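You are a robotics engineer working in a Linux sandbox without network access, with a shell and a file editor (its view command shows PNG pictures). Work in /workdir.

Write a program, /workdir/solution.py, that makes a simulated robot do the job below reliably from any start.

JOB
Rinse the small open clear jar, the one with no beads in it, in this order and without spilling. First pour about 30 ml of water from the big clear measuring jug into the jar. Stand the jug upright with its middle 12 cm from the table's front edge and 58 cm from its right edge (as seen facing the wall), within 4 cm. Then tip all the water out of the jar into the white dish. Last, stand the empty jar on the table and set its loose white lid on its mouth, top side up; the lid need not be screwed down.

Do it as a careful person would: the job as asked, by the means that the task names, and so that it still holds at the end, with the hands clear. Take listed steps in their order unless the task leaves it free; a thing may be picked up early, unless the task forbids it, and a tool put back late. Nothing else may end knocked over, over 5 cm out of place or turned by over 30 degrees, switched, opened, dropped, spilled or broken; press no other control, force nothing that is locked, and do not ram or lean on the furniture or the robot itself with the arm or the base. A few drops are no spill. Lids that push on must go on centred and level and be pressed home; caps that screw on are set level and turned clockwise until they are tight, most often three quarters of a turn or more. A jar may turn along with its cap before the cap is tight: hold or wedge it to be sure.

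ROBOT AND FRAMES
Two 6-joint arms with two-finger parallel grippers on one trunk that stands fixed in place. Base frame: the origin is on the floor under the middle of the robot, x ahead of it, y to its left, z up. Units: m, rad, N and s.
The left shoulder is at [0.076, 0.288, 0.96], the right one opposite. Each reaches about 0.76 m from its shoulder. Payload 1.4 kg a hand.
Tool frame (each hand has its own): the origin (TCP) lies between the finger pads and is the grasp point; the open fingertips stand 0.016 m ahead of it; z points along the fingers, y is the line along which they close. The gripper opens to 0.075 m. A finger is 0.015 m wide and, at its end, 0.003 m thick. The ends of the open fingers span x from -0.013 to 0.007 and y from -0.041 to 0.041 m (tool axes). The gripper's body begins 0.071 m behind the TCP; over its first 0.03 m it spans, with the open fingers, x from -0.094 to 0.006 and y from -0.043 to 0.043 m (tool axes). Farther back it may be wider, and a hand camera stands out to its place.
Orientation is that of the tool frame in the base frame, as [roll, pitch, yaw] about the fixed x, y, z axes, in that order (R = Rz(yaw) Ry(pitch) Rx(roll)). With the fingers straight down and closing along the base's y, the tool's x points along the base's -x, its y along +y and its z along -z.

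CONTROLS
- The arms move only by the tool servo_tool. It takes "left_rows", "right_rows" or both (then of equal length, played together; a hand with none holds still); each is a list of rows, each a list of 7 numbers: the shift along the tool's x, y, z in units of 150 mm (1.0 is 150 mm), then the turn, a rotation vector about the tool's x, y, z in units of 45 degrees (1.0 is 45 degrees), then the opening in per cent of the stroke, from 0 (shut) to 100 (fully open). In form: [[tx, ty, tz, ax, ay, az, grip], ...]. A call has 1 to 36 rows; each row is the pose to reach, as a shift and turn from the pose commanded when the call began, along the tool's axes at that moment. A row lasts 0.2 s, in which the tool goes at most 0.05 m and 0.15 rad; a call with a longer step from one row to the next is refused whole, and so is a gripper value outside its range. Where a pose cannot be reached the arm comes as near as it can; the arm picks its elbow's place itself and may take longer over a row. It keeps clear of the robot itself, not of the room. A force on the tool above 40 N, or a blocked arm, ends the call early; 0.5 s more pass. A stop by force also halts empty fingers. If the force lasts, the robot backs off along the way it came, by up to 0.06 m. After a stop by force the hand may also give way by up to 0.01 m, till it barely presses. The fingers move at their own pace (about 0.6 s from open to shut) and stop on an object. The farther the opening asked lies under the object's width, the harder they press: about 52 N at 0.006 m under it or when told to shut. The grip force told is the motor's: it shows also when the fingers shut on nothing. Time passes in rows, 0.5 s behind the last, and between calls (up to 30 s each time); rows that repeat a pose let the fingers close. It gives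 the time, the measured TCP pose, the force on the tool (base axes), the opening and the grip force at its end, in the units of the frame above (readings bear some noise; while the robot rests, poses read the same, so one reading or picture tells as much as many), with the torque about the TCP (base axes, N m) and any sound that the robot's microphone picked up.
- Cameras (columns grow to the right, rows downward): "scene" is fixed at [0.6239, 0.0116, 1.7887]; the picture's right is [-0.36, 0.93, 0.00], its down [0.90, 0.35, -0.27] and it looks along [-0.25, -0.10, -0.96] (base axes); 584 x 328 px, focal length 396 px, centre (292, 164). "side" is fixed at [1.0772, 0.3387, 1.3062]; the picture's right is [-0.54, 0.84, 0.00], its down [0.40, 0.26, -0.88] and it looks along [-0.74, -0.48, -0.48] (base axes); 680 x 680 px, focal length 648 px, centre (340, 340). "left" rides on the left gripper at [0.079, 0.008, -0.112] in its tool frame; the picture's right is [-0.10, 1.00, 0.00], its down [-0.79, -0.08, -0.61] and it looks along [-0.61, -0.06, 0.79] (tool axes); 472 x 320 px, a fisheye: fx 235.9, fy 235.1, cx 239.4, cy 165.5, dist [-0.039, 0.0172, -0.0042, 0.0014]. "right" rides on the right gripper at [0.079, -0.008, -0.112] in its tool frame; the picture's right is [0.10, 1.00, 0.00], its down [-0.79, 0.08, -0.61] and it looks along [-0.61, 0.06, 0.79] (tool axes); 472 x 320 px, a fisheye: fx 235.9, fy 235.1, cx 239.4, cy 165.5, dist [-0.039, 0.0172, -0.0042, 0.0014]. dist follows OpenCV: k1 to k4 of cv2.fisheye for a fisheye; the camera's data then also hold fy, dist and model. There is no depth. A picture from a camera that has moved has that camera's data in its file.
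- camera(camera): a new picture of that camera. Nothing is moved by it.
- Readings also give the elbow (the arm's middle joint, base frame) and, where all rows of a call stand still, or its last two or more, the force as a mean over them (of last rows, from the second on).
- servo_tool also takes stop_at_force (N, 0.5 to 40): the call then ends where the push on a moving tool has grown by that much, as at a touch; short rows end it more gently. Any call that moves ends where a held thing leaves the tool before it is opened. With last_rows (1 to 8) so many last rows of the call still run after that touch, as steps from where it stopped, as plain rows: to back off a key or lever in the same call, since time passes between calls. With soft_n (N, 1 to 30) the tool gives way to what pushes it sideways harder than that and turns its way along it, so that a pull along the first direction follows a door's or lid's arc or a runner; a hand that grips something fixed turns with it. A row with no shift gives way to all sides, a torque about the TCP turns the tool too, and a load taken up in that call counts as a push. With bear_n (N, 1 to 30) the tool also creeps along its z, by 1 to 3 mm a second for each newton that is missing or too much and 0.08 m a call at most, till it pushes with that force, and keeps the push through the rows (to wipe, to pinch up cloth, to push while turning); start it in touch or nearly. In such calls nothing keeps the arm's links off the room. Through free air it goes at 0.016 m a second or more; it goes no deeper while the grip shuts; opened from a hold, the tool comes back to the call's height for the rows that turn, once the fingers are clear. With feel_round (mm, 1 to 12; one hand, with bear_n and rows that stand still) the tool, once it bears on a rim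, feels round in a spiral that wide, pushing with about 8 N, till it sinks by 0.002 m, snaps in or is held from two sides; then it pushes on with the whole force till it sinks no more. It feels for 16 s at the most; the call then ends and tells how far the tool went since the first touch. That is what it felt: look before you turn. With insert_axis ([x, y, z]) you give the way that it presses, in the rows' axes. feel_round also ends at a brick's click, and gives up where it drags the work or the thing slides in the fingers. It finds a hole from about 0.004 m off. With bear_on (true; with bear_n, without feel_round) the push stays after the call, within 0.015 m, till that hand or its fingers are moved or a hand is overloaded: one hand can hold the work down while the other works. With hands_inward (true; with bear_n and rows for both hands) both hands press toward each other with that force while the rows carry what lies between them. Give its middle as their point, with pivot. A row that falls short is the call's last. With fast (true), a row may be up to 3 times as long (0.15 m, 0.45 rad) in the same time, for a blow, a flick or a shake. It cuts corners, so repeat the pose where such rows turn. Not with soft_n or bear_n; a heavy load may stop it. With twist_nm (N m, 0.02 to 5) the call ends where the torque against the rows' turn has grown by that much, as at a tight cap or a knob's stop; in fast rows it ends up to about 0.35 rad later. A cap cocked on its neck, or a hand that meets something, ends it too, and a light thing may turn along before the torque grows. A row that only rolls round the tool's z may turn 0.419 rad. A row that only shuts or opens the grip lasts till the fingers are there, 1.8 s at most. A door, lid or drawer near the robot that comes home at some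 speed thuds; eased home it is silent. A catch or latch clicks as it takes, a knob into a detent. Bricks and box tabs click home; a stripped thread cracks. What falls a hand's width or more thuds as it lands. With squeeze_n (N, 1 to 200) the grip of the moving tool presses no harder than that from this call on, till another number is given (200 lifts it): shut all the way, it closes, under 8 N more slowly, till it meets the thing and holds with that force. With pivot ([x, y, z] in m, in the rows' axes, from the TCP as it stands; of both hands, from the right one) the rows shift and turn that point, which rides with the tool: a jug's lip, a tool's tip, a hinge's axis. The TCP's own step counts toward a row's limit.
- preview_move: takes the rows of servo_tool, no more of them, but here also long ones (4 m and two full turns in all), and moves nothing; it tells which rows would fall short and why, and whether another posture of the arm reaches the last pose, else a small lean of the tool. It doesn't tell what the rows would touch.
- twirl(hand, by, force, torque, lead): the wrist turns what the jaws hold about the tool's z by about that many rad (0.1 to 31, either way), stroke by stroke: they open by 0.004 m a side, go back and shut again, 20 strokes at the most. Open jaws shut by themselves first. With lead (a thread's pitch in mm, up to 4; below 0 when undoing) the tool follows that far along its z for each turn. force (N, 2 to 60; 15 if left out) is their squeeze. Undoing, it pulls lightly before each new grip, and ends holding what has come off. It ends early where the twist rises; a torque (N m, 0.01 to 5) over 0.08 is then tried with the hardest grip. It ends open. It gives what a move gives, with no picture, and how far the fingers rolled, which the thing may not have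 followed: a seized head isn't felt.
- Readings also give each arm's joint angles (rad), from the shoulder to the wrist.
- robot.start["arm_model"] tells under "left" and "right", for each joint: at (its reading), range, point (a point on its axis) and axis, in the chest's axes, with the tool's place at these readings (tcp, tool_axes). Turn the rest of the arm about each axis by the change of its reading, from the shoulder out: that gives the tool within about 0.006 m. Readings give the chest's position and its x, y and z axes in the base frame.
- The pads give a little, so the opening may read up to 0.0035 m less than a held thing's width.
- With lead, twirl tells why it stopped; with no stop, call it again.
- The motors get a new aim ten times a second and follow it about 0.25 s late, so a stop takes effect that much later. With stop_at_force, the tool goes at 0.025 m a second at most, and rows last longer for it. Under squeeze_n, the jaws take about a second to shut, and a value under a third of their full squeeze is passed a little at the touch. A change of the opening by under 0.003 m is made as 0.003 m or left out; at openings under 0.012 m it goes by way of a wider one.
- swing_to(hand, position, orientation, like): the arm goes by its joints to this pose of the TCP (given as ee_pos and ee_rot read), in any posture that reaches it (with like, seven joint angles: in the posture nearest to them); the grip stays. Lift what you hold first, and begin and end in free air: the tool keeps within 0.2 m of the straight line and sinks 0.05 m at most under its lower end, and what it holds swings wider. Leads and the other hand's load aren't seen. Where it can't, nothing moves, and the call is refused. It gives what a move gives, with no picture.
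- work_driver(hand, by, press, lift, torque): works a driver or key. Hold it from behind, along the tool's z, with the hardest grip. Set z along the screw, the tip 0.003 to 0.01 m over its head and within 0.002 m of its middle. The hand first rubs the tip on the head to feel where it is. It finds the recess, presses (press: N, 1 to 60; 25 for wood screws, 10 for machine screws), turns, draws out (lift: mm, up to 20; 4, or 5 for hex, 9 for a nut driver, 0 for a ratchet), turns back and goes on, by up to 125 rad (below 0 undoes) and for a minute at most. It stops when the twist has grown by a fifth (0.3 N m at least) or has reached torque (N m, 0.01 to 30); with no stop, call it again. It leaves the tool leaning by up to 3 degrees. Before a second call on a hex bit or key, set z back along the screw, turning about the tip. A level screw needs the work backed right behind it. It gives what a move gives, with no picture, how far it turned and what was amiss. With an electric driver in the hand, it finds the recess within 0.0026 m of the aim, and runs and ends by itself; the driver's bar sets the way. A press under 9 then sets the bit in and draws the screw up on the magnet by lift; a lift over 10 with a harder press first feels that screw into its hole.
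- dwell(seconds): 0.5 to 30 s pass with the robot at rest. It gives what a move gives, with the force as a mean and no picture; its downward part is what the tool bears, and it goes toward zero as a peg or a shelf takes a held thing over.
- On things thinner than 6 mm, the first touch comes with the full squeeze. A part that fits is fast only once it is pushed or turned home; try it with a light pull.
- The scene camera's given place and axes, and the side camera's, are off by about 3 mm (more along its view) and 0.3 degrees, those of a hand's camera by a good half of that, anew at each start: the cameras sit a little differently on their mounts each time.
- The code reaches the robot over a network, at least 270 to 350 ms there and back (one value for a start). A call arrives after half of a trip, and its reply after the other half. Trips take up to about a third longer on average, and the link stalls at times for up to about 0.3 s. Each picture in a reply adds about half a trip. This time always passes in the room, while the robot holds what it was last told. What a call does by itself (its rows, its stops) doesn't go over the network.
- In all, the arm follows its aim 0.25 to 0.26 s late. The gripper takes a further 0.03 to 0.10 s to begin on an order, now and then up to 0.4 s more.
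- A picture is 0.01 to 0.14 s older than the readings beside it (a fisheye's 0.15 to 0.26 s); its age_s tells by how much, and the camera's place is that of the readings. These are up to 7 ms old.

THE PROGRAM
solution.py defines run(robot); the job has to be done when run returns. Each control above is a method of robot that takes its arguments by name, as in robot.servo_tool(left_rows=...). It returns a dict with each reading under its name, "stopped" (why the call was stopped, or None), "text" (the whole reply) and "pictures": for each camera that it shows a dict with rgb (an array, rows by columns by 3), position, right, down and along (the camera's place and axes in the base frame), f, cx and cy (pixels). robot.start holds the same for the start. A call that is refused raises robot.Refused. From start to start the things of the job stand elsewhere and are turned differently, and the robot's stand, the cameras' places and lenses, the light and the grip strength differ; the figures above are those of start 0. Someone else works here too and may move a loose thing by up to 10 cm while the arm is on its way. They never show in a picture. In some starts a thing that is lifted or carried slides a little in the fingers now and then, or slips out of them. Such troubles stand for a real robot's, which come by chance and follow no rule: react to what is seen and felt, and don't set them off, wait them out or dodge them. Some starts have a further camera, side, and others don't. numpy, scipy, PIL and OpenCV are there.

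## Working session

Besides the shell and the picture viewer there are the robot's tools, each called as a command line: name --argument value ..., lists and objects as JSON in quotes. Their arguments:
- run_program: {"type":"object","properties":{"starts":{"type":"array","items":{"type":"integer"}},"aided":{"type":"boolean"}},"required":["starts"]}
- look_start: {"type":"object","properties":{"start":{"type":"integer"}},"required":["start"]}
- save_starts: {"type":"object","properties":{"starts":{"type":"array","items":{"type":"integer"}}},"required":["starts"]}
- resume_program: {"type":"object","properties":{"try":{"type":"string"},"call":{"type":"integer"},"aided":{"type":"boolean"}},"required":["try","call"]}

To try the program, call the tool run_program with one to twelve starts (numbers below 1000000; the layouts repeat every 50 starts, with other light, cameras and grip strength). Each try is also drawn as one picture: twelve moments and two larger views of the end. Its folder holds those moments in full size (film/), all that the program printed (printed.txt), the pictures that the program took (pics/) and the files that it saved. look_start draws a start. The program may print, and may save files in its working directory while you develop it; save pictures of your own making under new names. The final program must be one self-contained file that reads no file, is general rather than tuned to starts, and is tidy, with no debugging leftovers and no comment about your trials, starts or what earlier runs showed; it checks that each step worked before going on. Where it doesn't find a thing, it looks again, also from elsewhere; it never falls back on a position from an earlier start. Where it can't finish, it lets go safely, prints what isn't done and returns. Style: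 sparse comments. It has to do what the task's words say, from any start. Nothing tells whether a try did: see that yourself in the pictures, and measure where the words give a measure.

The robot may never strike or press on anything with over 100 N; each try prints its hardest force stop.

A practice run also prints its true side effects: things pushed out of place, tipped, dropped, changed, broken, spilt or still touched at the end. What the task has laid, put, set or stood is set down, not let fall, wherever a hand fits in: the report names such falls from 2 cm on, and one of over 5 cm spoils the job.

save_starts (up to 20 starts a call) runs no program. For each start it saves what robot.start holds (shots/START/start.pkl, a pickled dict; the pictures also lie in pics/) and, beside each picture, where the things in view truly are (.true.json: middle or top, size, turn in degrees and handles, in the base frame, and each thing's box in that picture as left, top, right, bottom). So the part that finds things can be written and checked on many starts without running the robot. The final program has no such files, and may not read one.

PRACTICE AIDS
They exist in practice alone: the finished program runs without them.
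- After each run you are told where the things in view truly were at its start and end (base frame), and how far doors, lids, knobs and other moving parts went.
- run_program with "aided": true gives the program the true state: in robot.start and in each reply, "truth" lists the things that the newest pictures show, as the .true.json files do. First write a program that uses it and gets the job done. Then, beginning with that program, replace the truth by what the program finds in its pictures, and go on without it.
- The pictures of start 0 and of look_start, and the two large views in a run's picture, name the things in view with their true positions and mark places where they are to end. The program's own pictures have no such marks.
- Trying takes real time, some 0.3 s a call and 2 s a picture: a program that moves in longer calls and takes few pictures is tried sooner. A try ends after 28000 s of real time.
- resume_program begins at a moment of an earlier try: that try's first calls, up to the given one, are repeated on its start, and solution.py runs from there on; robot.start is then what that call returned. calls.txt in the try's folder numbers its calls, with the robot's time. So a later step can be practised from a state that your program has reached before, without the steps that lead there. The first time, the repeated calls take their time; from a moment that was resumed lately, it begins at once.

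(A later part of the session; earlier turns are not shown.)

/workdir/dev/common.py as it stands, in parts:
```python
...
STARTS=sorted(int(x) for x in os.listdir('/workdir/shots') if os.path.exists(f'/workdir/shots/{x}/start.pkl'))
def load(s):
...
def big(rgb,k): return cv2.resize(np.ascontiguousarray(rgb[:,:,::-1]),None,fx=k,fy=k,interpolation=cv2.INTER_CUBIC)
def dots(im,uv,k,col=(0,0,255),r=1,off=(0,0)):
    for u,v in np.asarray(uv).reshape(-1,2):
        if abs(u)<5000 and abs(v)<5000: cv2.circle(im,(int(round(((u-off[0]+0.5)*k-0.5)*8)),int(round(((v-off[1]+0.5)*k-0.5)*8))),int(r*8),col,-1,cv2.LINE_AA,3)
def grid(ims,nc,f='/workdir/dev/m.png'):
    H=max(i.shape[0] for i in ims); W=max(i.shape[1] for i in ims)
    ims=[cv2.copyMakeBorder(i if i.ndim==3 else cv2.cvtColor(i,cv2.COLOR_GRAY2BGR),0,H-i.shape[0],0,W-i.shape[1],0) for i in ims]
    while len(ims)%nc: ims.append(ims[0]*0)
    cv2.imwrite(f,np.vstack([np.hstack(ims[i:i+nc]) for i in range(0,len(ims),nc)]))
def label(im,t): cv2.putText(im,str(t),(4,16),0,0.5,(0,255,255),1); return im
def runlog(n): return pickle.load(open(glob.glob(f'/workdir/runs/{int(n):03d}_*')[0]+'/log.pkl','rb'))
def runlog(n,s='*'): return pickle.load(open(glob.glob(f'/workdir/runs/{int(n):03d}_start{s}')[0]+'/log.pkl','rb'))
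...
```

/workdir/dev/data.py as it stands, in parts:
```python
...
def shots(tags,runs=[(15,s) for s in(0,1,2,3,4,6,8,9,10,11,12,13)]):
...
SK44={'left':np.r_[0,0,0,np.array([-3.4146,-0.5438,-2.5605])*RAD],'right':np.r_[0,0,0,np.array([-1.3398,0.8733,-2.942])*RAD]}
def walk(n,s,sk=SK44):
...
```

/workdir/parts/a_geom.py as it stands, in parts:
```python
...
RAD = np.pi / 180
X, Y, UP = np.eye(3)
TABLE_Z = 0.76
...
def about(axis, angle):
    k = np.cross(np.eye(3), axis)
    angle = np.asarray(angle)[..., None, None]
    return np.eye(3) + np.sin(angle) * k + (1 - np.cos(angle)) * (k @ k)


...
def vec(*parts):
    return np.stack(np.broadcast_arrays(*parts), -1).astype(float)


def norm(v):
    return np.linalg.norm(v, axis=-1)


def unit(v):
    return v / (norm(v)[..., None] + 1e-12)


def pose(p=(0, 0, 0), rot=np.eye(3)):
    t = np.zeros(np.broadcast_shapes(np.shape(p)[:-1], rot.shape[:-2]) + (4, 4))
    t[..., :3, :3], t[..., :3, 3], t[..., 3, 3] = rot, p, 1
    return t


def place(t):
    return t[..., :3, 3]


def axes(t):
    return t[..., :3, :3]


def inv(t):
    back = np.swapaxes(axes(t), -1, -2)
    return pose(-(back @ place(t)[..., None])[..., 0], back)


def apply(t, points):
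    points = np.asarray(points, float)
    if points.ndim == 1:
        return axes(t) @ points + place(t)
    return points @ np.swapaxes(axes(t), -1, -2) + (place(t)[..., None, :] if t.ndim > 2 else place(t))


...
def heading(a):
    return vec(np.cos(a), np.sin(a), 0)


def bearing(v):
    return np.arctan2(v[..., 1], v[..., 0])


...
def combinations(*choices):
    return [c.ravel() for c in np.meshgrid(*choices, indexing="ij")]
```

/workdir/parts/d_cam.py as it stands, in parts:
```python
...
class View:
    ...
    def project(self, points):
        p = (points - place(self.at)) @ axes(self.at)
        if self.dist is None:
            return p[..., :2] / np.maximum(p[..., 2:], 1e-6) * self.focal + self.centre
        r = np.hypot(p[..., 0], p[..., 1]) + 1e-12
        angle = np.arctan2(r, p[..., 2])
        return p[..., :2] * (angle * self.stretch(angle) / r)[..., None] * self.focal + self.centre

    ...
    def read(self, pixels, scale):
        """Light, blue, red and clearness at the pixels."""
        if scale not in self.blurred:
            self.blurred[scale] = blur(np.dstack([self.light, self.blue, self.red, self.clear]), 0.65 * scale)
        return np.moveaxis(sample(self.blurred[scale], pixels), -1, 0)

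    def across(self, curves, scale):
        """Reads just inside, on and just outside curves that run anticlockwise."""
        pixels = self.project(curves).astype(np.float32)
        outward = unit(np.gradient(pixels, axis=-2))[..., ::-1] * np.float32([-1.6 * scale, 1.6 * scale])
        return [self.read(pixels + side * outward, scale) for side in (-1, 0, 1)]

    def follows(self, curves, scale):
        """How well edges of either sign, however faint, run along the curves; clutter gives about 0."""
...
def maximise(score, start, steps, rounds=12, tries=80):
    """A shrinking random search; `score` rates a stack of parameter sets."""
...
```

View /workdir/dev/m.png

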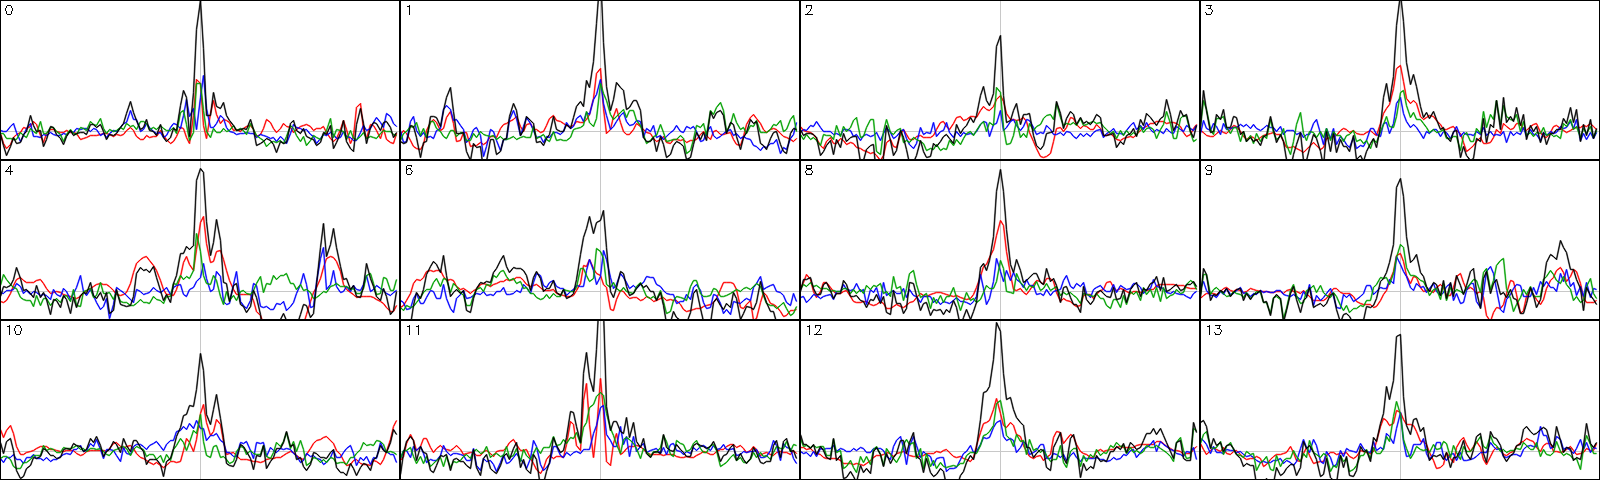

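```bash
cd /workdir; rm parts/e_tjug.py; cat > parts/e_see.py <<'E'
# ------------------------------------------------------------------ things
# A thing's frame has its origin under its middle; the jug's x points to the spout.
# A rating tells how well a picture agrees with each trial place: about 0 for bare table.

JAR_RING, JAR_RING_Z, JAR_HEIGHT = 0.0212, 0.046, 0.058
JAR_BORE, JAR_FLOOR = 0.0205, 0.0025
JAR_LIP = np.array([0.0195, 0.0, JAR_HEIGHT])
LID_RADIUS, LID_HEIGHT, LID_SEAT = 0.0222, 0.012, 0.052
DISH_RADIUS, DISH_HEIGHT = 0.039, 0.023
JUG_HEIGHT, JUG_FLOOR = 0.145, 0.003
JUG_LIP = np.array([0.0715, 0.0, JUG_HEIGHT])
HANDLE_BEND = np.linspace(0, np.pi / 2, 7)
HANDLE = np.concatenate([vec(np.linspace(-0.06, -0.071, 3), 0, 0.1335),
                         vec(-0.075 - 0.0195 * np.sin(HANDLE_BEND), 0, 0.114 + 0.0195 * np.cos(HANDLE_BEND)),
                         np.linspace([-0.0945, 0, 0.107], [-0.09, 0, 0.035], 12)])

# A patch of each thing (radius, height), the radius of the table round it, and the patch's tint against that table.
PATCHES = {"jar": (0.012, 0.006, 0.042, (-0.14, 0.0, 0.0)), "lid": (0.012, 0.012, 0.033, (0.22, -0.01, 0.01)),
           "dish": (0.022, 0.012, 0.053, (0.0, -0.055, 0.035)), "jug": (0.034, 0.035, 0.09, (-0.19, 0.04, -0.035))}
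TINT_SPREAD = np.array([0.13, 0.03, 0.025])


def circle(radius, z, count=32):
    return np.asarray(radius)[..., None] * heading(np.arange(count) * 2 * np.pi / count) + np.asarray(z)[..., None] * UP


def spots(middle, reach, step):
    span = np.arange(-reach, reach + step / 2, step)
    offsets = vec(*combinations(span, span), 0)
    return middle + offsets[norm(offsets) <= reach + 1e-6]


def soft(value, half):
    return value / (np.abs(value) + half)


def seen_mean(values, clear):
    seen = clear > 0.9
    return (values * seen).sum(-1) / np.maximum(seen.sum(-1), 0.5 * seen.shape[-1])


def seen_median(readings):
    return np.ma.median(np.ma.array(readings[:3], mask=[readings[3] < 0.9] * 3), -1).filled(9.0)


def table_edge(views, start, along, outward):
    """How far `outward` from `start` the first long step in brightness lies."""
    steps, found = np.arange(0, 0.45, 0.002), []
    for view in views:
        inner, on, outer = view.across(start + steps[:, None, None] * outward + np.linspace(0, 1, 60)[:, None] * along, 1.6)
        strength = np.abs(seen_mean(soft(inner[0] - outer[0], 0.06), np.minimum(inner[3], outer[3])))
        first = np.argmax(strength > 0.65)
        if first:
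            found.append(steps[first + np.argmax(strength[first:first + 10])])
    return np.median(found) if found else None


def rate_jar(view, feet, scale):
    """The white ring under the neck is bright, but for its far side when that is seen from low down."""
    toward = place(view.at) - feet - UP * JAR_RING_Z
    angles = np.linspace(-np.pi, np.pi, 48, endpoint=False)
    near = ((120 * RAD - np.abs(angles)) / (15 * RAD)).clip(np.sign(unit(toward)[:, 2:] - 0.8), 1)
    ring = JAR_RING * heading(bearing(toward)[:, None] + angles) + UP * (JAR_RING_Z - 0.0005 * (1 - near[..., None]))
    inner, on, outer = view.across(feet[:, None] + ring, scale * max(1, round(0.27 / norm(toward).mean(), 1)))
    ridge = near * (on[0] - (inner[0] + outer[0]) / 2) - 0.35 * np.abs(near * (inner[0] - outer[0]))
    return seen_mean(soft(ridge, 0.04).clip(-0.3), on[3])


def rate_lid(view, feet, scale):
    inner, on, outer = view.across(feet[:, None] + circle(LID_RADIUS, LID_HEIGHT), scale)
    return seen_mean(soft(inner[0] - outer[0], 0.15), on[3])


def rate_dish(view, feet, scale):
    inner, on, outer = view.across(feet[:, None] + circle(DISH_RADIUS, DISH_HEIGHT), scale)
    return seen_mean(soft((inner[0] + 2 * on[0]) / 3 - outer[0], 0.12), on[3])


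def jug_radius(z):
    return 0.051 + 0.0075 * np.asarray(z) / JUG_HEIGHT


def jug_ring(z, angles):
    spout = 0.013 * np.exp(-(angles / 0.33) ** 2) * ((z - JUG_HEIGHT) / 0.025 + 1).clip(0) ** 2
    return (jug_radius(z) + spout)[..., None] * heading(angles) + z[..., None] * UP


def outline(line, eyes, half_axes):
    """Both outlines of a tube round `line`, seen from the eyes; its section is an ellipse."""
    sideways = unit(np.cross(np.gradient(line, axis=0), line - eyes[:, None]))
    reach = sideways * half_axes ** 2 / norm(sideways * half_axes)[..., None]
    return np.stack([line + reach, line - reach], 1)


def rate_jug_edges(view, poses, scale, handle=0.8):
    eyes = apply(inv(poses), place(view.at))
    heights = np.linspace(0.005, 0.135, 20)
    parts = ((1.0, jug_ring(np.array(JUG_HEIGHT), np.linspace(-np.pi, np.pi, 60))[None, None]),
             (0.7, circle(0.0505, 0.002, 40)[None, None]),
             (0.8, outline(heights[:, None] * UP, eyes, jug_radius(heights)[:, None])),
             (handle, outline(HANDLE, eyes, np.array([0.005, 0.0105, 0.005]))))
    return sum(weight * view.follows(apply(poses[:, None], part), scale).mean((1, 2)) for weight, part in parts if weight)


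def rate_water(view, feet, scale, level=np.array(0.037)):
    inner, on, outer = view.across(feet[:, None] + circle(jug_radius(level)[..., None] - 0.002, level[..., None])[..., 0, :, :], scale)
    teal = inner - outer
    return seen_mean(soft(teal[1] - teal[2] - 0.3 * teal[0], 0.04), on[3])


RATINGS = {"jar": rate_jar, "lid": rate_lid, "dish": rate_dish, "jug": rate_water}


def likeness(name, view, feet):
    radius, z, around, tint = PATCHES[name]
    patch, table = (seen_median(view.read(view.project(feet[:, None] + points), 1.5)) for points in
                    (np.concatenate([circle(radius, z, 12), circle(radius / 2, z, 6)]), circle(around, 0.0, 20)))
    return 1 / (1 + 3 * (norm(((patch - table).T - tint) / TINT_SPREAD) - 0.8).clip(0) ** 2)


def refine(rate, view, start, scales, loose):
    """`loose` is how far the height may differ from that of the start."""
    best = start
    for scale in scales:
        best, score = maximise(lambda p: rate(view, p, scale) - 0.01 * ((p[:, 2] - start[2]) / loose) ** 2,
                               best, np.array([0.002, 0.002, min(0.002, loose)]) * scale, 10, 60)
    return best, score


def locate(name, view, feet):
    """The likeliest of the trial places on the table, refined, with its rating."""
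    rate, (scales, loose) = RATINGS[name], ((2.0, 1.0), 0.004) if view.dist else ((1.0,), 0.001)
    scores = rate(view, feet, scales[0])
    top = np.argsort(-scores)[:2000]
    feet, scores, found = feet[top], scores[top] * likeness(name, view, feet[top]), []
    for _ in range(6):
        start = feet[np.argmax(scores)]
        scores[norm(feet - start) < 0.012] = -1
        best, score = refine(rate, view, start, scales, loose)
        found.append((best, score * likeness(name, view, best[None])[0]))
    return max(found, key=lambda pair: pair[1])
E
python3 - <<'E'
s=open('/workdir/parts/e_see.py').read()
s=s.replace('''def rate_water(view, feet, scale, level=np.array(0.037)):
    inner, on, outer = view.across(feet[:, None] + circle(jug_radius(level)[..., None] - 0.002, level[..., None])[..., 0, :, :], scale)''','''def rate_water(view, feet, scale, level=np.array([0.037])):
    inner, on, outer = view.across(feet[:, None] + circle(jug_radius(level[:, None]) - 0.002, level[:, None]), scale)''')
open('/workdir/parts/e_see.py','w').write(s)
E
cat > dev/t.py <<'E'
exec(open('dev/data.py').read())
out={}
def test(key,s,k,v,p,feet):
    near=norm(feet-p)<0.025
    b,t=locate(k,v,feet[near]); b2,f=locate(k,v,feet[norm(feet-p)>0.045])
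    if norm(b2-p)<0.02: f=0
    out.setdefault((key,k),[]).append((t,f,*((b-p)*1e3)))
    if t-f<0.12: print(key,s,k,'%.2f %.2f'%(t,f),(b2-p)[:2].round(2))
for s,i,c,tag,v,th,A,tb in shots(('survey','jar','lid','dish','watch','jug')):
    fr=tb[0]-0.4
    if tag=='survey':
        feet=vec(*combinations(np.arange(fr+0.015,fr+0.42,0.003),np.arange(-0.5,0.5,0.003)),TABLE_Z)
        for k in th: test('scene',s,k,v,place(th[k]),feet)
    else:
        k='jar' if tag=='watch' else tag
        if k in th and norm(place(v.at)-place(th[k]))>0.1: test(tag,s,k,v,place(th[k]),spots(place(th[k]),0.13,0.003))
for k,o in out.items(): o=np.array(o); print(k,len(o),np.percentile(o[:,:2],[0,50,100],axis=0).round(2).T.tolist(),o[:,2:].mean(0).round(1),o[:,2:].std(0).round(1))
E
time python3 dev/t.py
```

```text
Traceback (most recent call last):
  File "/workdir/dev/t.py", line 16, in <module>
    if k in th and norm(place(v.at)-place(th[k]))>0.1: test(tag,s,k,v,place(th[k]),spots(place(th[k]),0.13,0.003))
                                                       ~~~~^^^^^^^^^^^^^^^^^^^^^^^^^^^^^^^^^^^^^^^^^^^^^^^^^^^^^^^
  File "/workdir/dev/t.py", line 5, in test
    b,t=locate(k,v,feet[near]); b2,f=locate(k,v,feet[norm(feet-p)>0.045])
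        ~~~~~~^^^^^^^^^^^^^^^^
  File "/workdir/parts/e_see.py", line 132, in locate
    rate, (scales, loose) = RATINGS[name], ((2.0, 1.0), 0.004) if view.dist else ((1.0,), 0.001)
                                                                  ^^^^^^^^^
ValueError: The truth value of an array with more than one element is ambiguous. Use a.any() or a.all()

real	0m1.134s
user	0m1.155s
sys	0m0.253s
```

```bash
cd /workdir; sed -i 's/((2.0, 1.0), 0.004) if view.dist else ((1.0,), 0.001)/((1.0,), 0.001) if view.dist is None else ((2.0, 1.0), 0.004)/' parts/e_see.py; time python3 dev/t.py
```

```text
jar 0 jar 0.46 0.37 [ 0.11 -0.09]
scene 2 lid 0.63 0.59 [ 0.3  -0.43]
scene 2 jug 0.43 0.45 [0.2  0.61]
scene 3 lid 0.68 0.60 [ 0.29 -0.43]
scene 4 jar 0.37 0.26 [ 0.16 -0.32]
jar 6 jar 0.40 0.38 [ 0.13 -0.05]
scene 9 lid 0.64 0.55 [ 0.29 -0.43]
jar 9 jar 0.39 0.32 [ 0.11 -0.08]
jar 10 jar 0.03 0.17 [ 0.04 -0.01]
jar 12 jar 0.55 0.43 [0.15 0.  ]
scene 13 jug 0.36 0.27 [ 0.01 -0.04]
('scene', 'jar') 12 [[0.37, 0.57, 0.69], [0.09, 0.23, 0.36]] [0.6 0.7 0. ] [4.4 5.5 0.1]
('scene', 'lid') 12 [[0.63, 0.67, 0.71], [0.25, 0.48, 0.6]] [0.7 0.7 0. ] [4.4 5.5 0. ]
('scene', 'dish') 12 [[0.33, 0.54, 0.64], [0.04, 0.1, 0.18]] [ 0.4  0.7 -0.1] [4.5 5.3 0.1]
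('scene', 'jug') 12 [[0.36, 0.56, 0.61], [0.14, 0.31, 0.45]] [0.3 0.2 0.5] [4.6 5.7 0.2]
('jug', 'jug') 24 [[0.28, 0.59, 0.64], [0.0, 0.0, 0.28]] [ 1.5  1.  -1.5] [2.  1.4 2.6]
('jar', 'jar') 24 [[0.03, 0.52, 0.62], [0.0, 0.14, 0.43]] [-1.9  0.7  2.8] [8.2 4.3 2. ]
('lid', 'lid') 12 [[0.63, 0.65, 0.67], [0.06, 0.2, 0.4]] [-2.  -2.9  1.7] [2.2 2.4 1.1]
('dish', 'dish') 10 [[0.56, 0.64, 0.66], [0.02, 0.02, 0.1]] [-0.5 -2.4  1.5] [2.2 1.9 1.2]
('watch', 'jar') 11 [[0.45, 0.51, 0.62], [0.08, 0.16, 0.3]] [ 0.7 -3.8  2.4] [1.4 2.9 2.1]
real	0m20.948s
user	0m20.219s
sys	0m2.208s
```

```bash
cd /workdir; python3 - <<'E'
s=open('/workdir/parts/e_see.py').read()
s=s.replace('''    patch, table = (seen_median(view.read(view.project(feet[:, None] + points), 1.5)) for points in
                    (np.concatenate([circle(radius, z, 12), circle(radius / 2, z, 6)]), circle(around, 0.0, 20)))
    return 1 / (1 + 3 * (norm(((patch - table).T - tint) / TINT_SPREAD) - 0.8).clip(0) ** 2)''','''    patch, table = (seen_median(view.read(view.project(feet[:, None] + points), 1.5)) for points in
                    (circle(np.resize([radius, radius / 2], 18), z, 18), circle(np.resize([0, 0.008, 0.016], 30) + around, 0, 30)))
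    unlike = norm(((patch - table).T - tint) / (TINT_SPREAD + [0, 0.3, 0.3] * np.abs(tint)))
    return 1 / (1 + 3 * (unlike - 0.8).clip(0) ** 2)''').replace("(-0.19, 0.04, -0.035)","(-0.19, 0.045, -0.04)")
open('/workdir/parts/e_see.py','w').write(s)
E
time python3 dev/t.py
```

```text
jar 0 jar 0.46 0.36 [ 0.12 -0.09]
scene 4 jar 0.37 0.26 [ 0.16 -0.32]
jar 6 jar 0.40 0.38 [ 0.13 -0.05]
jar 9 jar 0.39 0.32 [ 0.11 -0.08]
jar 10 jar 0.00 0.17 [ 0.04 -0.01]
('scene', 'jar') 12 [[0.37, 0.58, 0.68], [0.09, 0.22, 0.36]] [0.6 0.7 0. ] [4.4 5.5 0. ]
('scene', 'lid') 12 [[0.63, 0.67, 0.71], [0.21, 0.31, 0.36]] [0.7 0.7 0. ] [4.4 5.5 0. ]
('scene', 'dish') 12 [[0.33, 0.54, 0.64], [0.1, 0.13, 0.19]] [ 0.4  0.7 -0.1] [4.5 5.3 0.1]
('scene', 'jug') 12 [[0.57, 0.61, 0.84], [0.28, 0.36, 0.45]] [0.2 0.2 0.5] [4.6 5.7 0.1]
('jug', 'jug') 24 [[0.43, 0.59, 0.64], [0.0, 0.0, 0.28]] [ 1.5  1.  -1.5] [2.  1.4 2.6]
('jar', 'jar') 24 [[0.0, 0.52, 0.62], [0.0, 0.13, 0.42]] [-0.1  0.3  2.9] [2.6 4.  1.9]
('lid', 'lid') 12 [[0.63, 0.65, 0.67], [0.06, 0.15, 0.4]] [-2.  -2.9  1.7] [2.2 2.4 1.1]
('dish', 'dish') 10 [[0.63, 0.65, 0.66], [0.05, 0.06, 0.1]] [-0.5 -2.4  1.5] [2.2 1.9 1.2]
('watch', 'jar') 11 [[0.45, 0.51, 0.62], [0.08, 0.16, 0.29]] [ 0.7 -3.8  2.4] [1.4 2.9 2.1]
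real	0m20.673s
user	0m20.180s
sys	0m1.883s
```

```bash
cd /workdir; cat > dev/t.py <<'E'
exec(open('dev/data.py').read())
print({load(s)[1]['jar lid']['tilt'] for s in STARTS if 'jar lid' in load(s)[1]})
ims=[]
for n in(13,14):
  for i,c,v,th,arms in walk(n,44):
    if c=='left': ims.append((n,i,v))
print([(n,i) for n,i,v in ims])
keep=[0,2,4,5,13,14,15,17,19,20,23,26,27,28,29,30]
grid([label(big(ims[k][2].rgb,0.9),'%d %d'%ims[k][:2]) for k in keep if k<len(ims)],4)
E
time python3 dev/t.py; tail -32 runs/013_start44/printed.txt | cut -c1-130
```

```text
{0}
[(13, 3), (13, 5), (13, 7), (13, 9), (13, 11), (13, 14), (13, 19), (13, 22), (13, 25), (13, 28), (13, 31), (13, 34), (13, 37), (13, 41), (13, 45), (13, 48), (13, 50), (13, 52), (13, 55), (13, 57), (13, 59), (13, 62), (13, 64), (13, 66), (13, 68), (13, 70), (13, 72), (13, 76), (14, 3), (14, 7), (14, 10), (14, 14)]
     spare bead jar [0.492, 0.229, 0.828] 94 in tool [13.   6.9  5.1] F [-1.8, -0.9, 1.0]
26 110 l t182.5 dp [ 0.2  0.2 -0.6] dq [ 0.01  0.44 -0.8   1.15  0.1  -0.75] bias [ 0.1  0.6 -0.3 -0.2 -0.3  0.3] m0.42 w 0.0429
     spare bead jar [0.488, 0.236, 0.841] 109 in tool [13.   9.7  5.8] F [-1.2, -1.2, 0.8]
29 120 l t186.0 dp [-0.5 -0.3  0. ] dq [-0.03 -0.03 -0.12  0.48  0.25 -0.37] bias [ 0.1  0.6 -0.3 -0.3 -0.4  0.4] m0.24 w 0.0429
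     spare bead jar [0.485, 0.241, 0.848] 119 in tool [12.9 10.5  6. ] F [-2.6, -2.6, 1.4]
32 130 l t189.4 dp [ 5.   3.  13.8] dq [ 0.17 -1.26 -1.3   1.98 -0.28 -1.62] bias [ 0.1  1.   0.1 -0.9 -0.3  0.9] m0.07 w 0.0429
     spare bead jar [0.487, 0.251, 0.865] 129 in tool [13.  11.8  5.4] F [-3.3, -4.2, 5.9]
     spare bead jar [0.498, 0.224, 0.812] 44 in tool [11.3  3.   5.7] F [-4.8, 0.7, -0.2]
42 down l t215.7 dp [ 5.2 -3.   6.8] dq [ 0.19 -0.58  0.05 -1.27 -0.31 -0.05] bias [ 0.1  0.9 -0.3 -0.3 -0.1  0.3] m0.86 w 0.0429
     spare bead jar [0.417, 0.049, 0.789] 0 in tool [ 5.9 -4.3  0.8] F [-1.0, 1.1, 3.2]
     spare bead jar [0.417, 0.048, 0.789] 0 in tool [ 5.5 -4.2  1.4] F [-1.4, 1.2, 3.2]
0.8313361343997346
51 at lid l t228.7 dp [-0.4  0.1  1.6] dq [ 0.12 -0.23 -0.04  0.32 -0.31  0.05] bias [ 0.1  1.  -0.4  0.  -0.2  0.1] m1.11 w 0.068
     jar lid [0.45, 0.15, 0.766] 0 in tool [ 2.2  0.2 14.8] F [-0.4, -1.0, 1.5]
54 grip l t232.2 dp [-1.1 -0.2  0.1] dq [ 0.05 -0.14  0.21 -0.02 -0.32  0.01] bias [ 0.1  1.  -0.4  0.  -0.2  0.1] m1.11 w 0.044
     jar lid [0.448, 0.147, 0.766] 0 in tool [ 1.6 -2.8 13.5] F [-1.0, 0.0, 1.2]
     jar lid [0.447, 0.147, 0.782] 1 in tool [ 1.5 -3.6 14.4] F [0.6, -0.4, -2.2]
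61 h0.012 l t241.2 dp [-0.5 -2.2  0.2] dq [-0.18  0.1  -0.22  0.04 -0.18  0.32] bias [ 0.1  0.9 -0.5  0.1  0.1  0.1] m0.84 w 0.044
     jar lid [0.416, 0.044, 0.835] 0 in tool [ 2.  -6.2 14.5] F [-1.7, 0.5, 0.8]
63 h0.006 l t243.0 dp [-0.4 -1.1  1.3] dq [-0.1   0.   -0.34  0.39 -0.08  0.24] bias [ 0.1  0.9 -0.5  0.1  0.1  0.1] m0.86 w 0.044
     jar lid [0.417, 0.049, 0.83] 0 in tool [ 2.  -6.4 14.6] F [0.1, 0.2, 0.0]
65 h0.002 l t244.8 dp [-1.2 -1.8  0.8] dq [-0.23 -0.01 -0.19  0.25 -0.1   0.15] bias [ 0.1  0.9 -0.5  0.1  0.1  0.1] m0.88 w 0.044
     jar lid [0.417, 0.049, 0.826] 0 in tool [ 1.9 -4.5 14.1] F [-3.8, 3.0, 1.4]
67 h-0.002 l t246.7 dp [-1.3 -2.4  0.8] dq [-0.31  0.04 -0.28  0.29 -0.08  0.22] bias [ 0.1  0.9 -0.5  0.1  0.1  0.1] m0.89 w 0.04
     jar lid [0.417, 0.049, 0.822] 0 in tool [ 2.1 -3.9 14. ] F [-1.7, 0.6, 2.0]
69 h-0.006 l t248.5 dp [-1.1 -2.2  1.4] dq [-0.27 -0.05 -0.27  0.32 -0.08  0.19] bias [ 0.1  0.9 -0.5  0.1  0.1  0.1] m0.90 w 0.04
     jar lid [0.417, 0.049, 0.819] 0 in tool [ 2.1 -4.2 13.6] F [-1.3, 1.8, 2.4]
71 h-0.010 l t250.3 dp [ 0.2 -3.   5.2] dq [-0.24 -0.42 -0.54  0.55 -0.12  0.25] bias [ 0.1  0.9 -0.5  0.1  0.1  0.1] m0.92 w 0.04
     jar lid [0.419, 0.048, 0.818] 0 in tool [ 1.8 -4.  14.6] F [-1.2, 1.1, 3.7]
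     jar lid [0.419, 0.048, 0.818] 0 in tool [ 0.3 -4.5 12.4] F [-0.5, 0.0, 2.2]
     jar lid [0.419, 0.048, 0.818] 0 in tool [ 249.9 -454.8  138.3] F None
     spare bead jar [0.419, 0.048, 0.789] 0 in tool [ 255.4 -454.6  166.7] F None
real	0m0.684s
user	0m0.679s
sys	0m0.190s
```

View /workdir/dev/m.png

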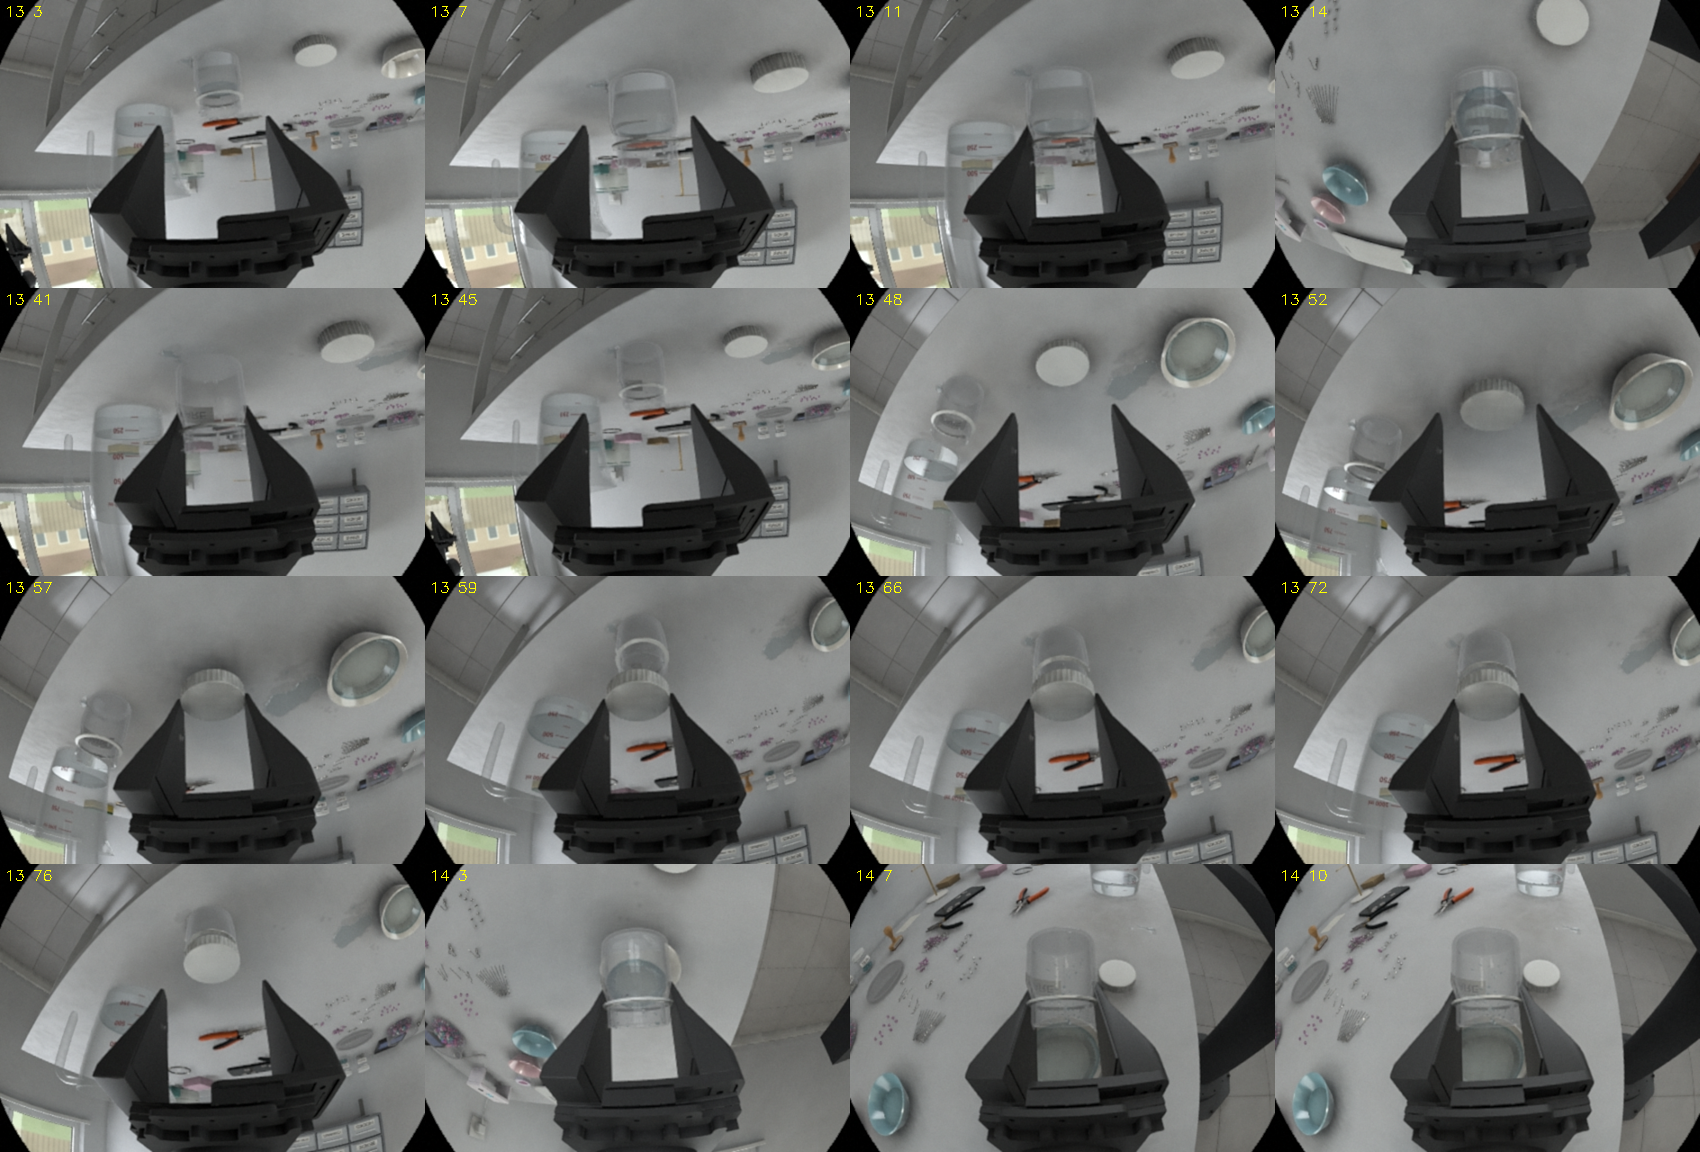

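```bash
cd /workdir; cat > dev/t.py <<'E'
exec(open('dev/data.py').read())
def rate_lid_edges(view,feet,scale):
    near=bearing(place(view.at)-feet.mean(0))+np.linspace(-1.3,1.3,16)
    top=view.follows(feet[:,None]+circle(LID_RADIUS,LID_HEIGHT,48),scale).mean(-1)
    skirt=view.follows(feet[:,None]+LID_RADIUS*heading(near),scale).mean(-1)
    return top+0.4*skirt
ims=[]
for i,c,v,th,arms in walk(13,44):
    if c!='left' or i<45: continue
    A=arms['left']; p=place(th['lid']); j=place(th['jar']); o=''
    for f in(rate_lid,rate_lid_edges):
        g=spots(p,0.008,0.001); b,s=refine(f,v,g[np.argmax(f(v,g,1.5))],(1.5,1.0),0.003); o+=' | %s %s %.2f'%(np.round((b-p)*1e3,1),np.round(apply(inv(A.tool),b)*1e3,1),s)
    g=spots(j,0.008,0.001); b2,s2=refine(rate_jar,v,g[np.argmax(rate_jar(v,g,2))],(2.0,1.0),0.003)
    print(i,o,'jar',np.round((b2-j)*1e3,1),'%.2f'%s2)
    if i in(50,52,55,57,59,62,64,76):
        u=v.project(p+UP*0.006); off=(int(u[0])-60,int(u[1])-75); im=big(np.clip((v.rgb[off[1]:off[1]+120,off[0]:off[0]+120]-110.)*2.5+128,0,255).astype('u1'),3.5)
        dots(im,v.project(b+np.concatenate([circle(LID_RADIUS,LID_HEIGHT,24),circle(LID_RADIUS,0,24)])),3.5,off=off); dots(im,v.project(b2+circle(JAR_RING,JAR_RING_Z,24)),3.5,(0,255,0),off=off); ims.append(label(im,i))
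grid(ims,4)
E
time python3 dev/t.py
```

```text
45  | [-2.3 -6.8  0.4] [ 41.9 103.7  83.2] 0.62 | [-1.9 -6.6  0.4] [ 41.8 104.   83.4] 0.87 jar [ 1.2 -6.4  0.8] 0.55
48  | [-1.8 -5.9  0.4] [25.2 -1.2 68.6] 0.68 | [-1.5 -6.5 -0.1] [24.8 -1.5 69.2] 0.72 jar [ 0.2 -8.  -1.5] 0.57
50  | [-2.9 -5.4  0.6] [14.4 -0.9 41.2] 0.62 | [-2.4 -5.5  0.1] [14.1 -0.9 41.8] 0.71 jar [ 0.  -9.1 -1.3] 0.62
52  | [-2.8 -5.1  0.5] [ 7.6  0.9 23.2] 0.48 | [-2.4 -5.8 -0.3] [ 7.1  0.5 24.2] 0.65 jar [ 0.3 -9.9 -1. ] 0.72
55  | [-0.1 -7.3 -3.9] [ 5.1 -3.2 27.1] 0.26 | [-2.2 -5.3  0. ] [ 6.5 -2.5 22.5] 0.41 jar [ 0.2 -8.9 -0.8] 0.70
57  | [-7.1 -2.2 -3.8] [13.  -2.3 25. ] 0.31 | [-1.4 -6.4 -0.2] [ 5.2 -3.3 23.9] 0.52 jar [ 0.4 -8.8 -0.7] 0.64
59  | [-10.   -1.2  -0.4] [15.2 -2.8 21.1] 0.19 | [-0.4 -6.1  0. ] [ 4.9 -2.7 24.3] 0.65 jar [ 1.3 -6.9 -2.8] 0.36
62  | [-10.1  -1.5  -1. ] [14.8 -3.1 21.7] 0.19 | [-0.9 -6.3  0.1] [ 4.8 -3.  24.2] 0.62 jar [ 1.2 -6.3 -1.7] 0.18
64  | [-10.9  -2.5  -0.6] [14.9 -3.6 21.4] 0.23 | [-1.6 -6.7  0.4] [ 5.  -3.  23.9] 0.63 jar [-1.  -6.3  0.2] 0.14
66  | [-9.  -2.6 -2.1] [14.3 -2.8 23.8] 0.21 | [-0.9 -6.9 -0.1] [ 5.  -2.8 24.9] 0.61 jar [-2.1 -3.8  1.9] 0.12
68  | [-8.8 -3.  -3.1] [14.1 -3.1 23.8] 0.20 | [-0.6 -7.2 -0.7] [ 4.7 -2.9 24.7] 0.58 jar [ 0.7 -4.1 -1.3] 0.10
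70  | [-8.8 -3.3 -3.2] [14.  -3.4 23.6] 0.21 | [-0.9 -7.3 -1.1] [ 5.  -3.1 24.5] 0.61 jar [ 2.8 -6.3 -5.4] 0.05
72  | [-10.4  -3.   -1.9] [14.8 -3.4 22.8] 0.19 | [-1.7 -7.3 -0.2] [ 5.1 -3.1 24.6] 0.56 jar [-1.2 -5.2 -1.5] 0.03
76  | [-2.7 -6.7  2.1] [12.8 -3.  51.8] 0.55 | [-1.3 -7.4  0.9] [11.7 -3.  53.4] 0.81 jar [-6.7 -5.2 -0.8] 0.02
real	0m1.186s
user	0m1.300s
sys	0m0.088s
```

View /workdir/dev/m.png

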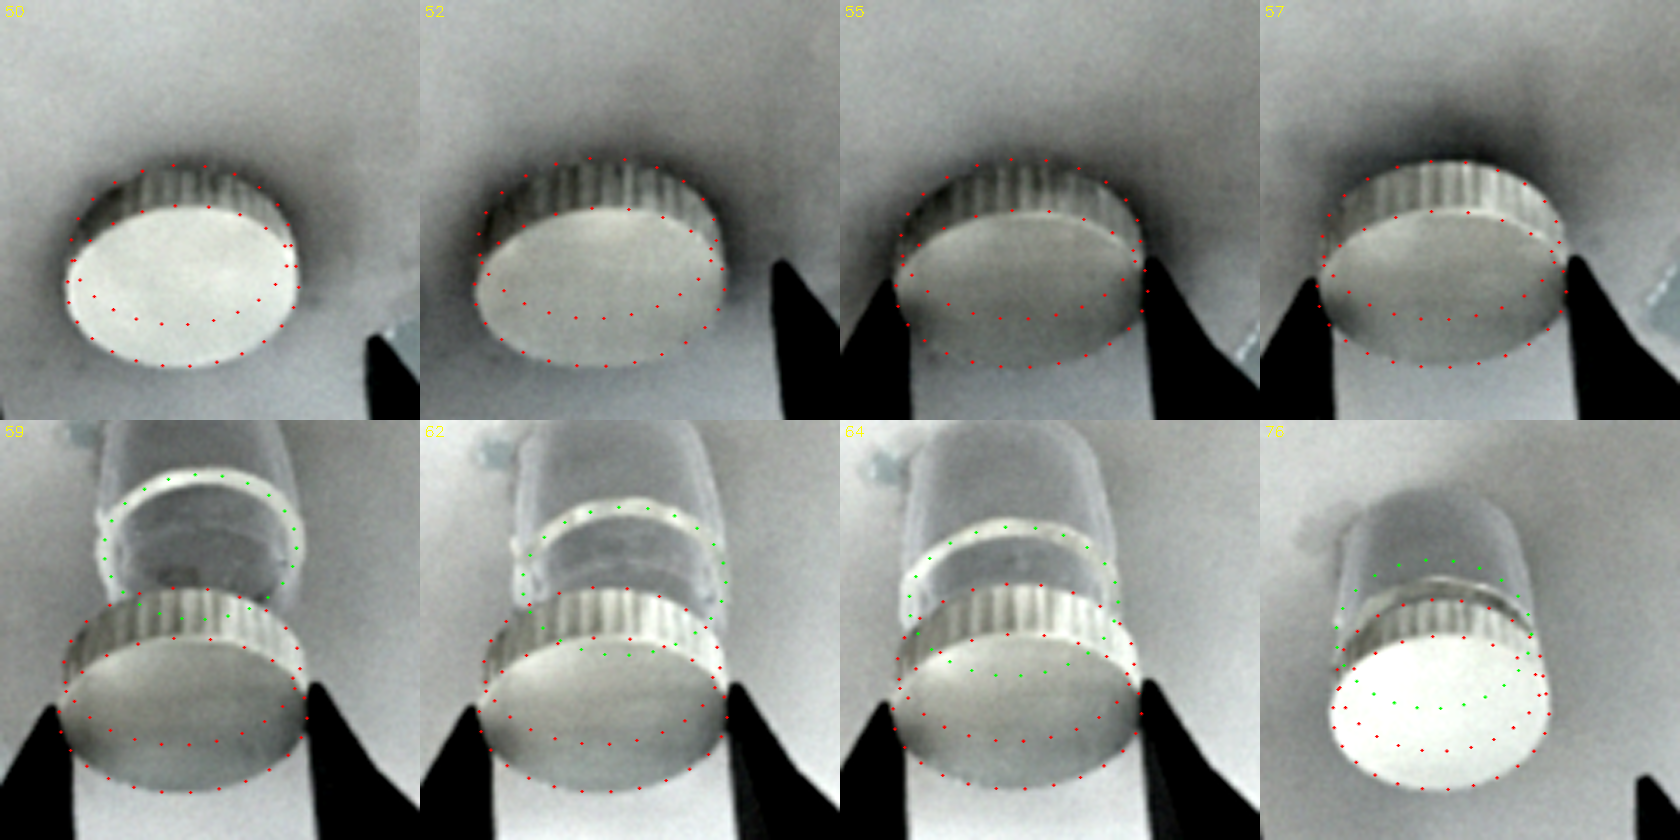

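```bash
cd /workdir; cat > dev/t.py <<'E'
exec(open('dev/data.py').read())
ims=[]
for n,s in((12,44),(11,44),(11,7),(11,21)):
  L=runlog(n,s); sk=SK44
  if s!=44:
    txt=open(f'runs/{n:03d}_start{s}/printed.txt').read(); import re
    k=[np.r_[0,0,0,np.array(m.split(),float)*RAD] for m in re.findall(r'skew \[([^\]]*)\]',txt)]; sk=dict(left=k[0],right=k[1])
  c0=0
  for i,c,v,th,arms in walk(n,s,sk):
    if c!='right' or 'jug' not in th or norm(place(v.at)-place(th['jug'])-UP*0.1)>0.3 or place(v.at)[2]>0.95: continue
    c0+=1
    if c0>2: break
    J=th['jug']; mk=lambda x: pose(place(J)+x[...,:3],about(UP,x[...,3])@axes(J)); x=np.zeros(4)
    for sc in(2.5,1.0): x,b=maximise(lambda x: rate_jug_edges(v,mk(x),sc)-0.02*(x[:,2]/0.005)**2,x,np.array([.002,.002,.001,.025])*sc,12,80)
    print(n,s,i,np.round(axes(J).T@x[:3]*1e3,1),'%.1f'%(x[3]/RAD),'%.2f'%b,'handle',np.round(apply(inv(J)@mk(x),[-0.09,0,0.1])*1e3,1))
    im=big(v.rgb,1.2); F=mk(x); eye=apply(inv(F),place(v.at))[None]; h=np.linspace(0.005,0.135,8)
    for part in(jug_ring(np.array(.145),np.linspace(-3.14,3.14,30)),circle(0.0505,0.002,16),outline(h[:,None]*UP,eye,jug_radius(h)[:,None]),outline(HANDLE,eye,np.array([0.005,0.0105,0.005]))[:,:,::2]): dots(im,v.project(apply(F,part.reshape(-1,3))),1.2)
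    ims.append(label(im,'%d %d %d'%(n,s,i)))
grid(ims[:6],3)
E
time python3 dev/t.py
```

```text
12 44 17 [9.2 2.5 5.9] 1.0 0.65 handle [-80.8   0.9 105.9]
12 44 20 [5.3 3.8 0.9] 2.5 0.47 handle [-84.7  -0.2 100.9]Traceback (most recent call last):
  File "/workdir/dev/t.py", line 7, in <module>
    k=[np.r_[0,0,0,np.array(m.split(),float)*RAD] for m in re.findall(r'skew \[([^\]]*)\]',txt)]; sk=dict(left=k[0],right=k[1])
                                                                                                               ~^^^
IndexError: list index out of range

real	0m0.681s
user	0m0.732s
sys	0m0.108s
```

View /workdir/dev/m.png

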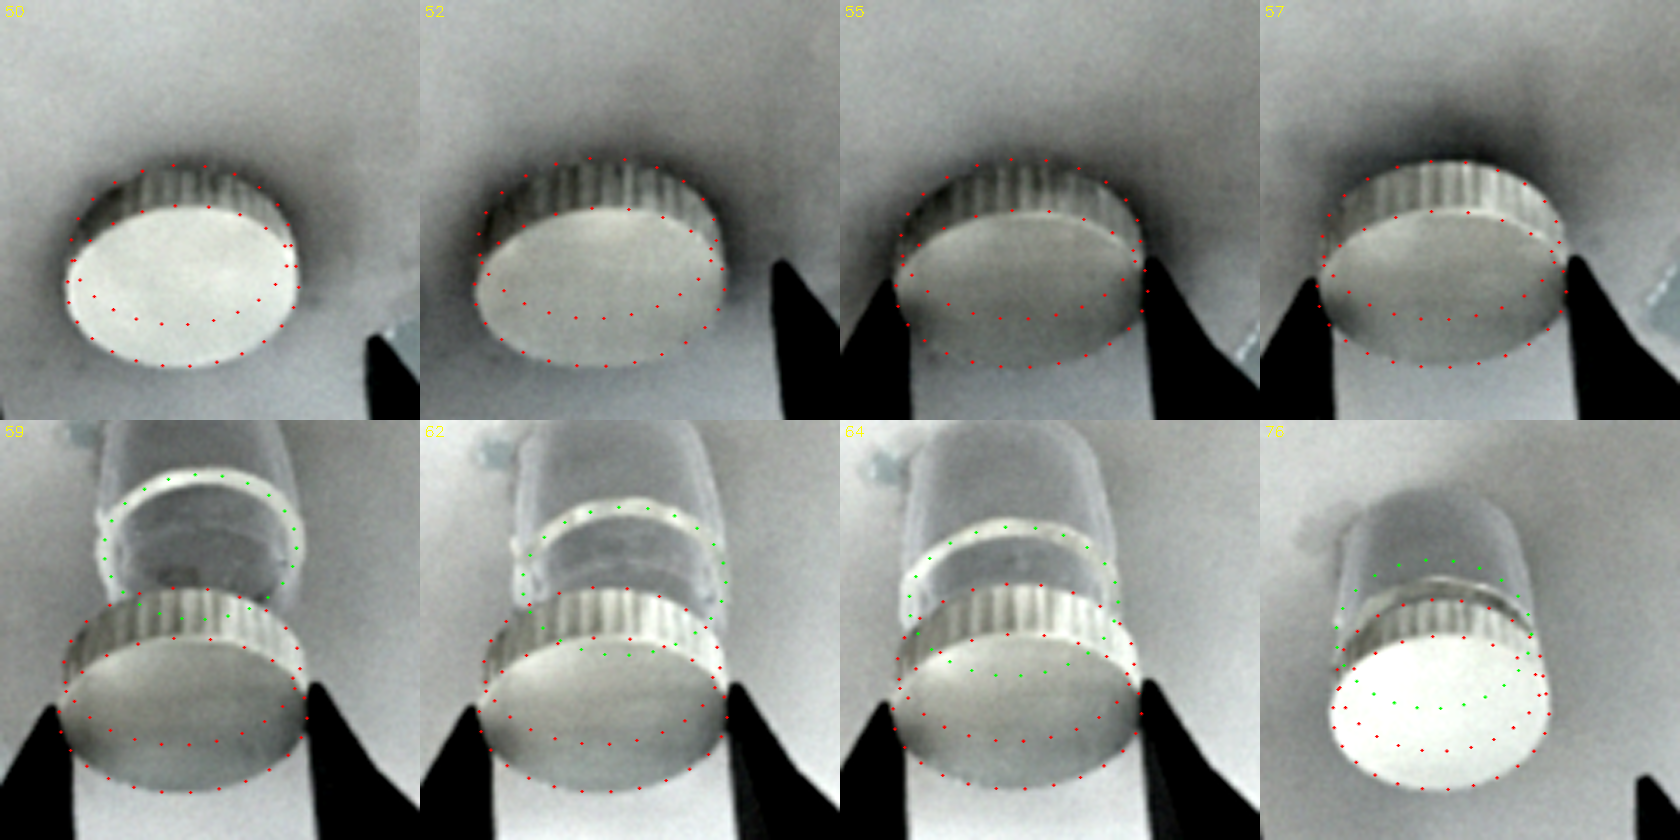

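```bash
cd /workdir; sed -i 's/for n,s in((12,44),(11,44),(11,7),(11,21)):/for n,s in((12,44),(10,44)):/; s/if c0>2: break/if c0>3: break/' dev/t.py; python3 dev/t.py
```

```text
12 44 17 [9.2 2.5 5.9] 1.0 0.65 handle [-80.8   0.9 105.9]
12 44 20 [5.3 3.8 0.9] 2.5 0.47 handle [-84.7  -0.2 100.9]
12 44 23 [10.5  5.5  5.3] 3.1 0.50 handle [-79.4   0.5 105.3]
10 44 6 [10.5  2.1  5.8] 1.1 0.74 handle [-79.5   0.4 105.8]
10 44 8 [-0.7  1.7  3.9] 0.6 0.54 handle [-90.7   0.9 103.9]
10 44 11 [10.4  4.   1.9] 1.9 0.50 handle [-79.5   1.  101.9]
```

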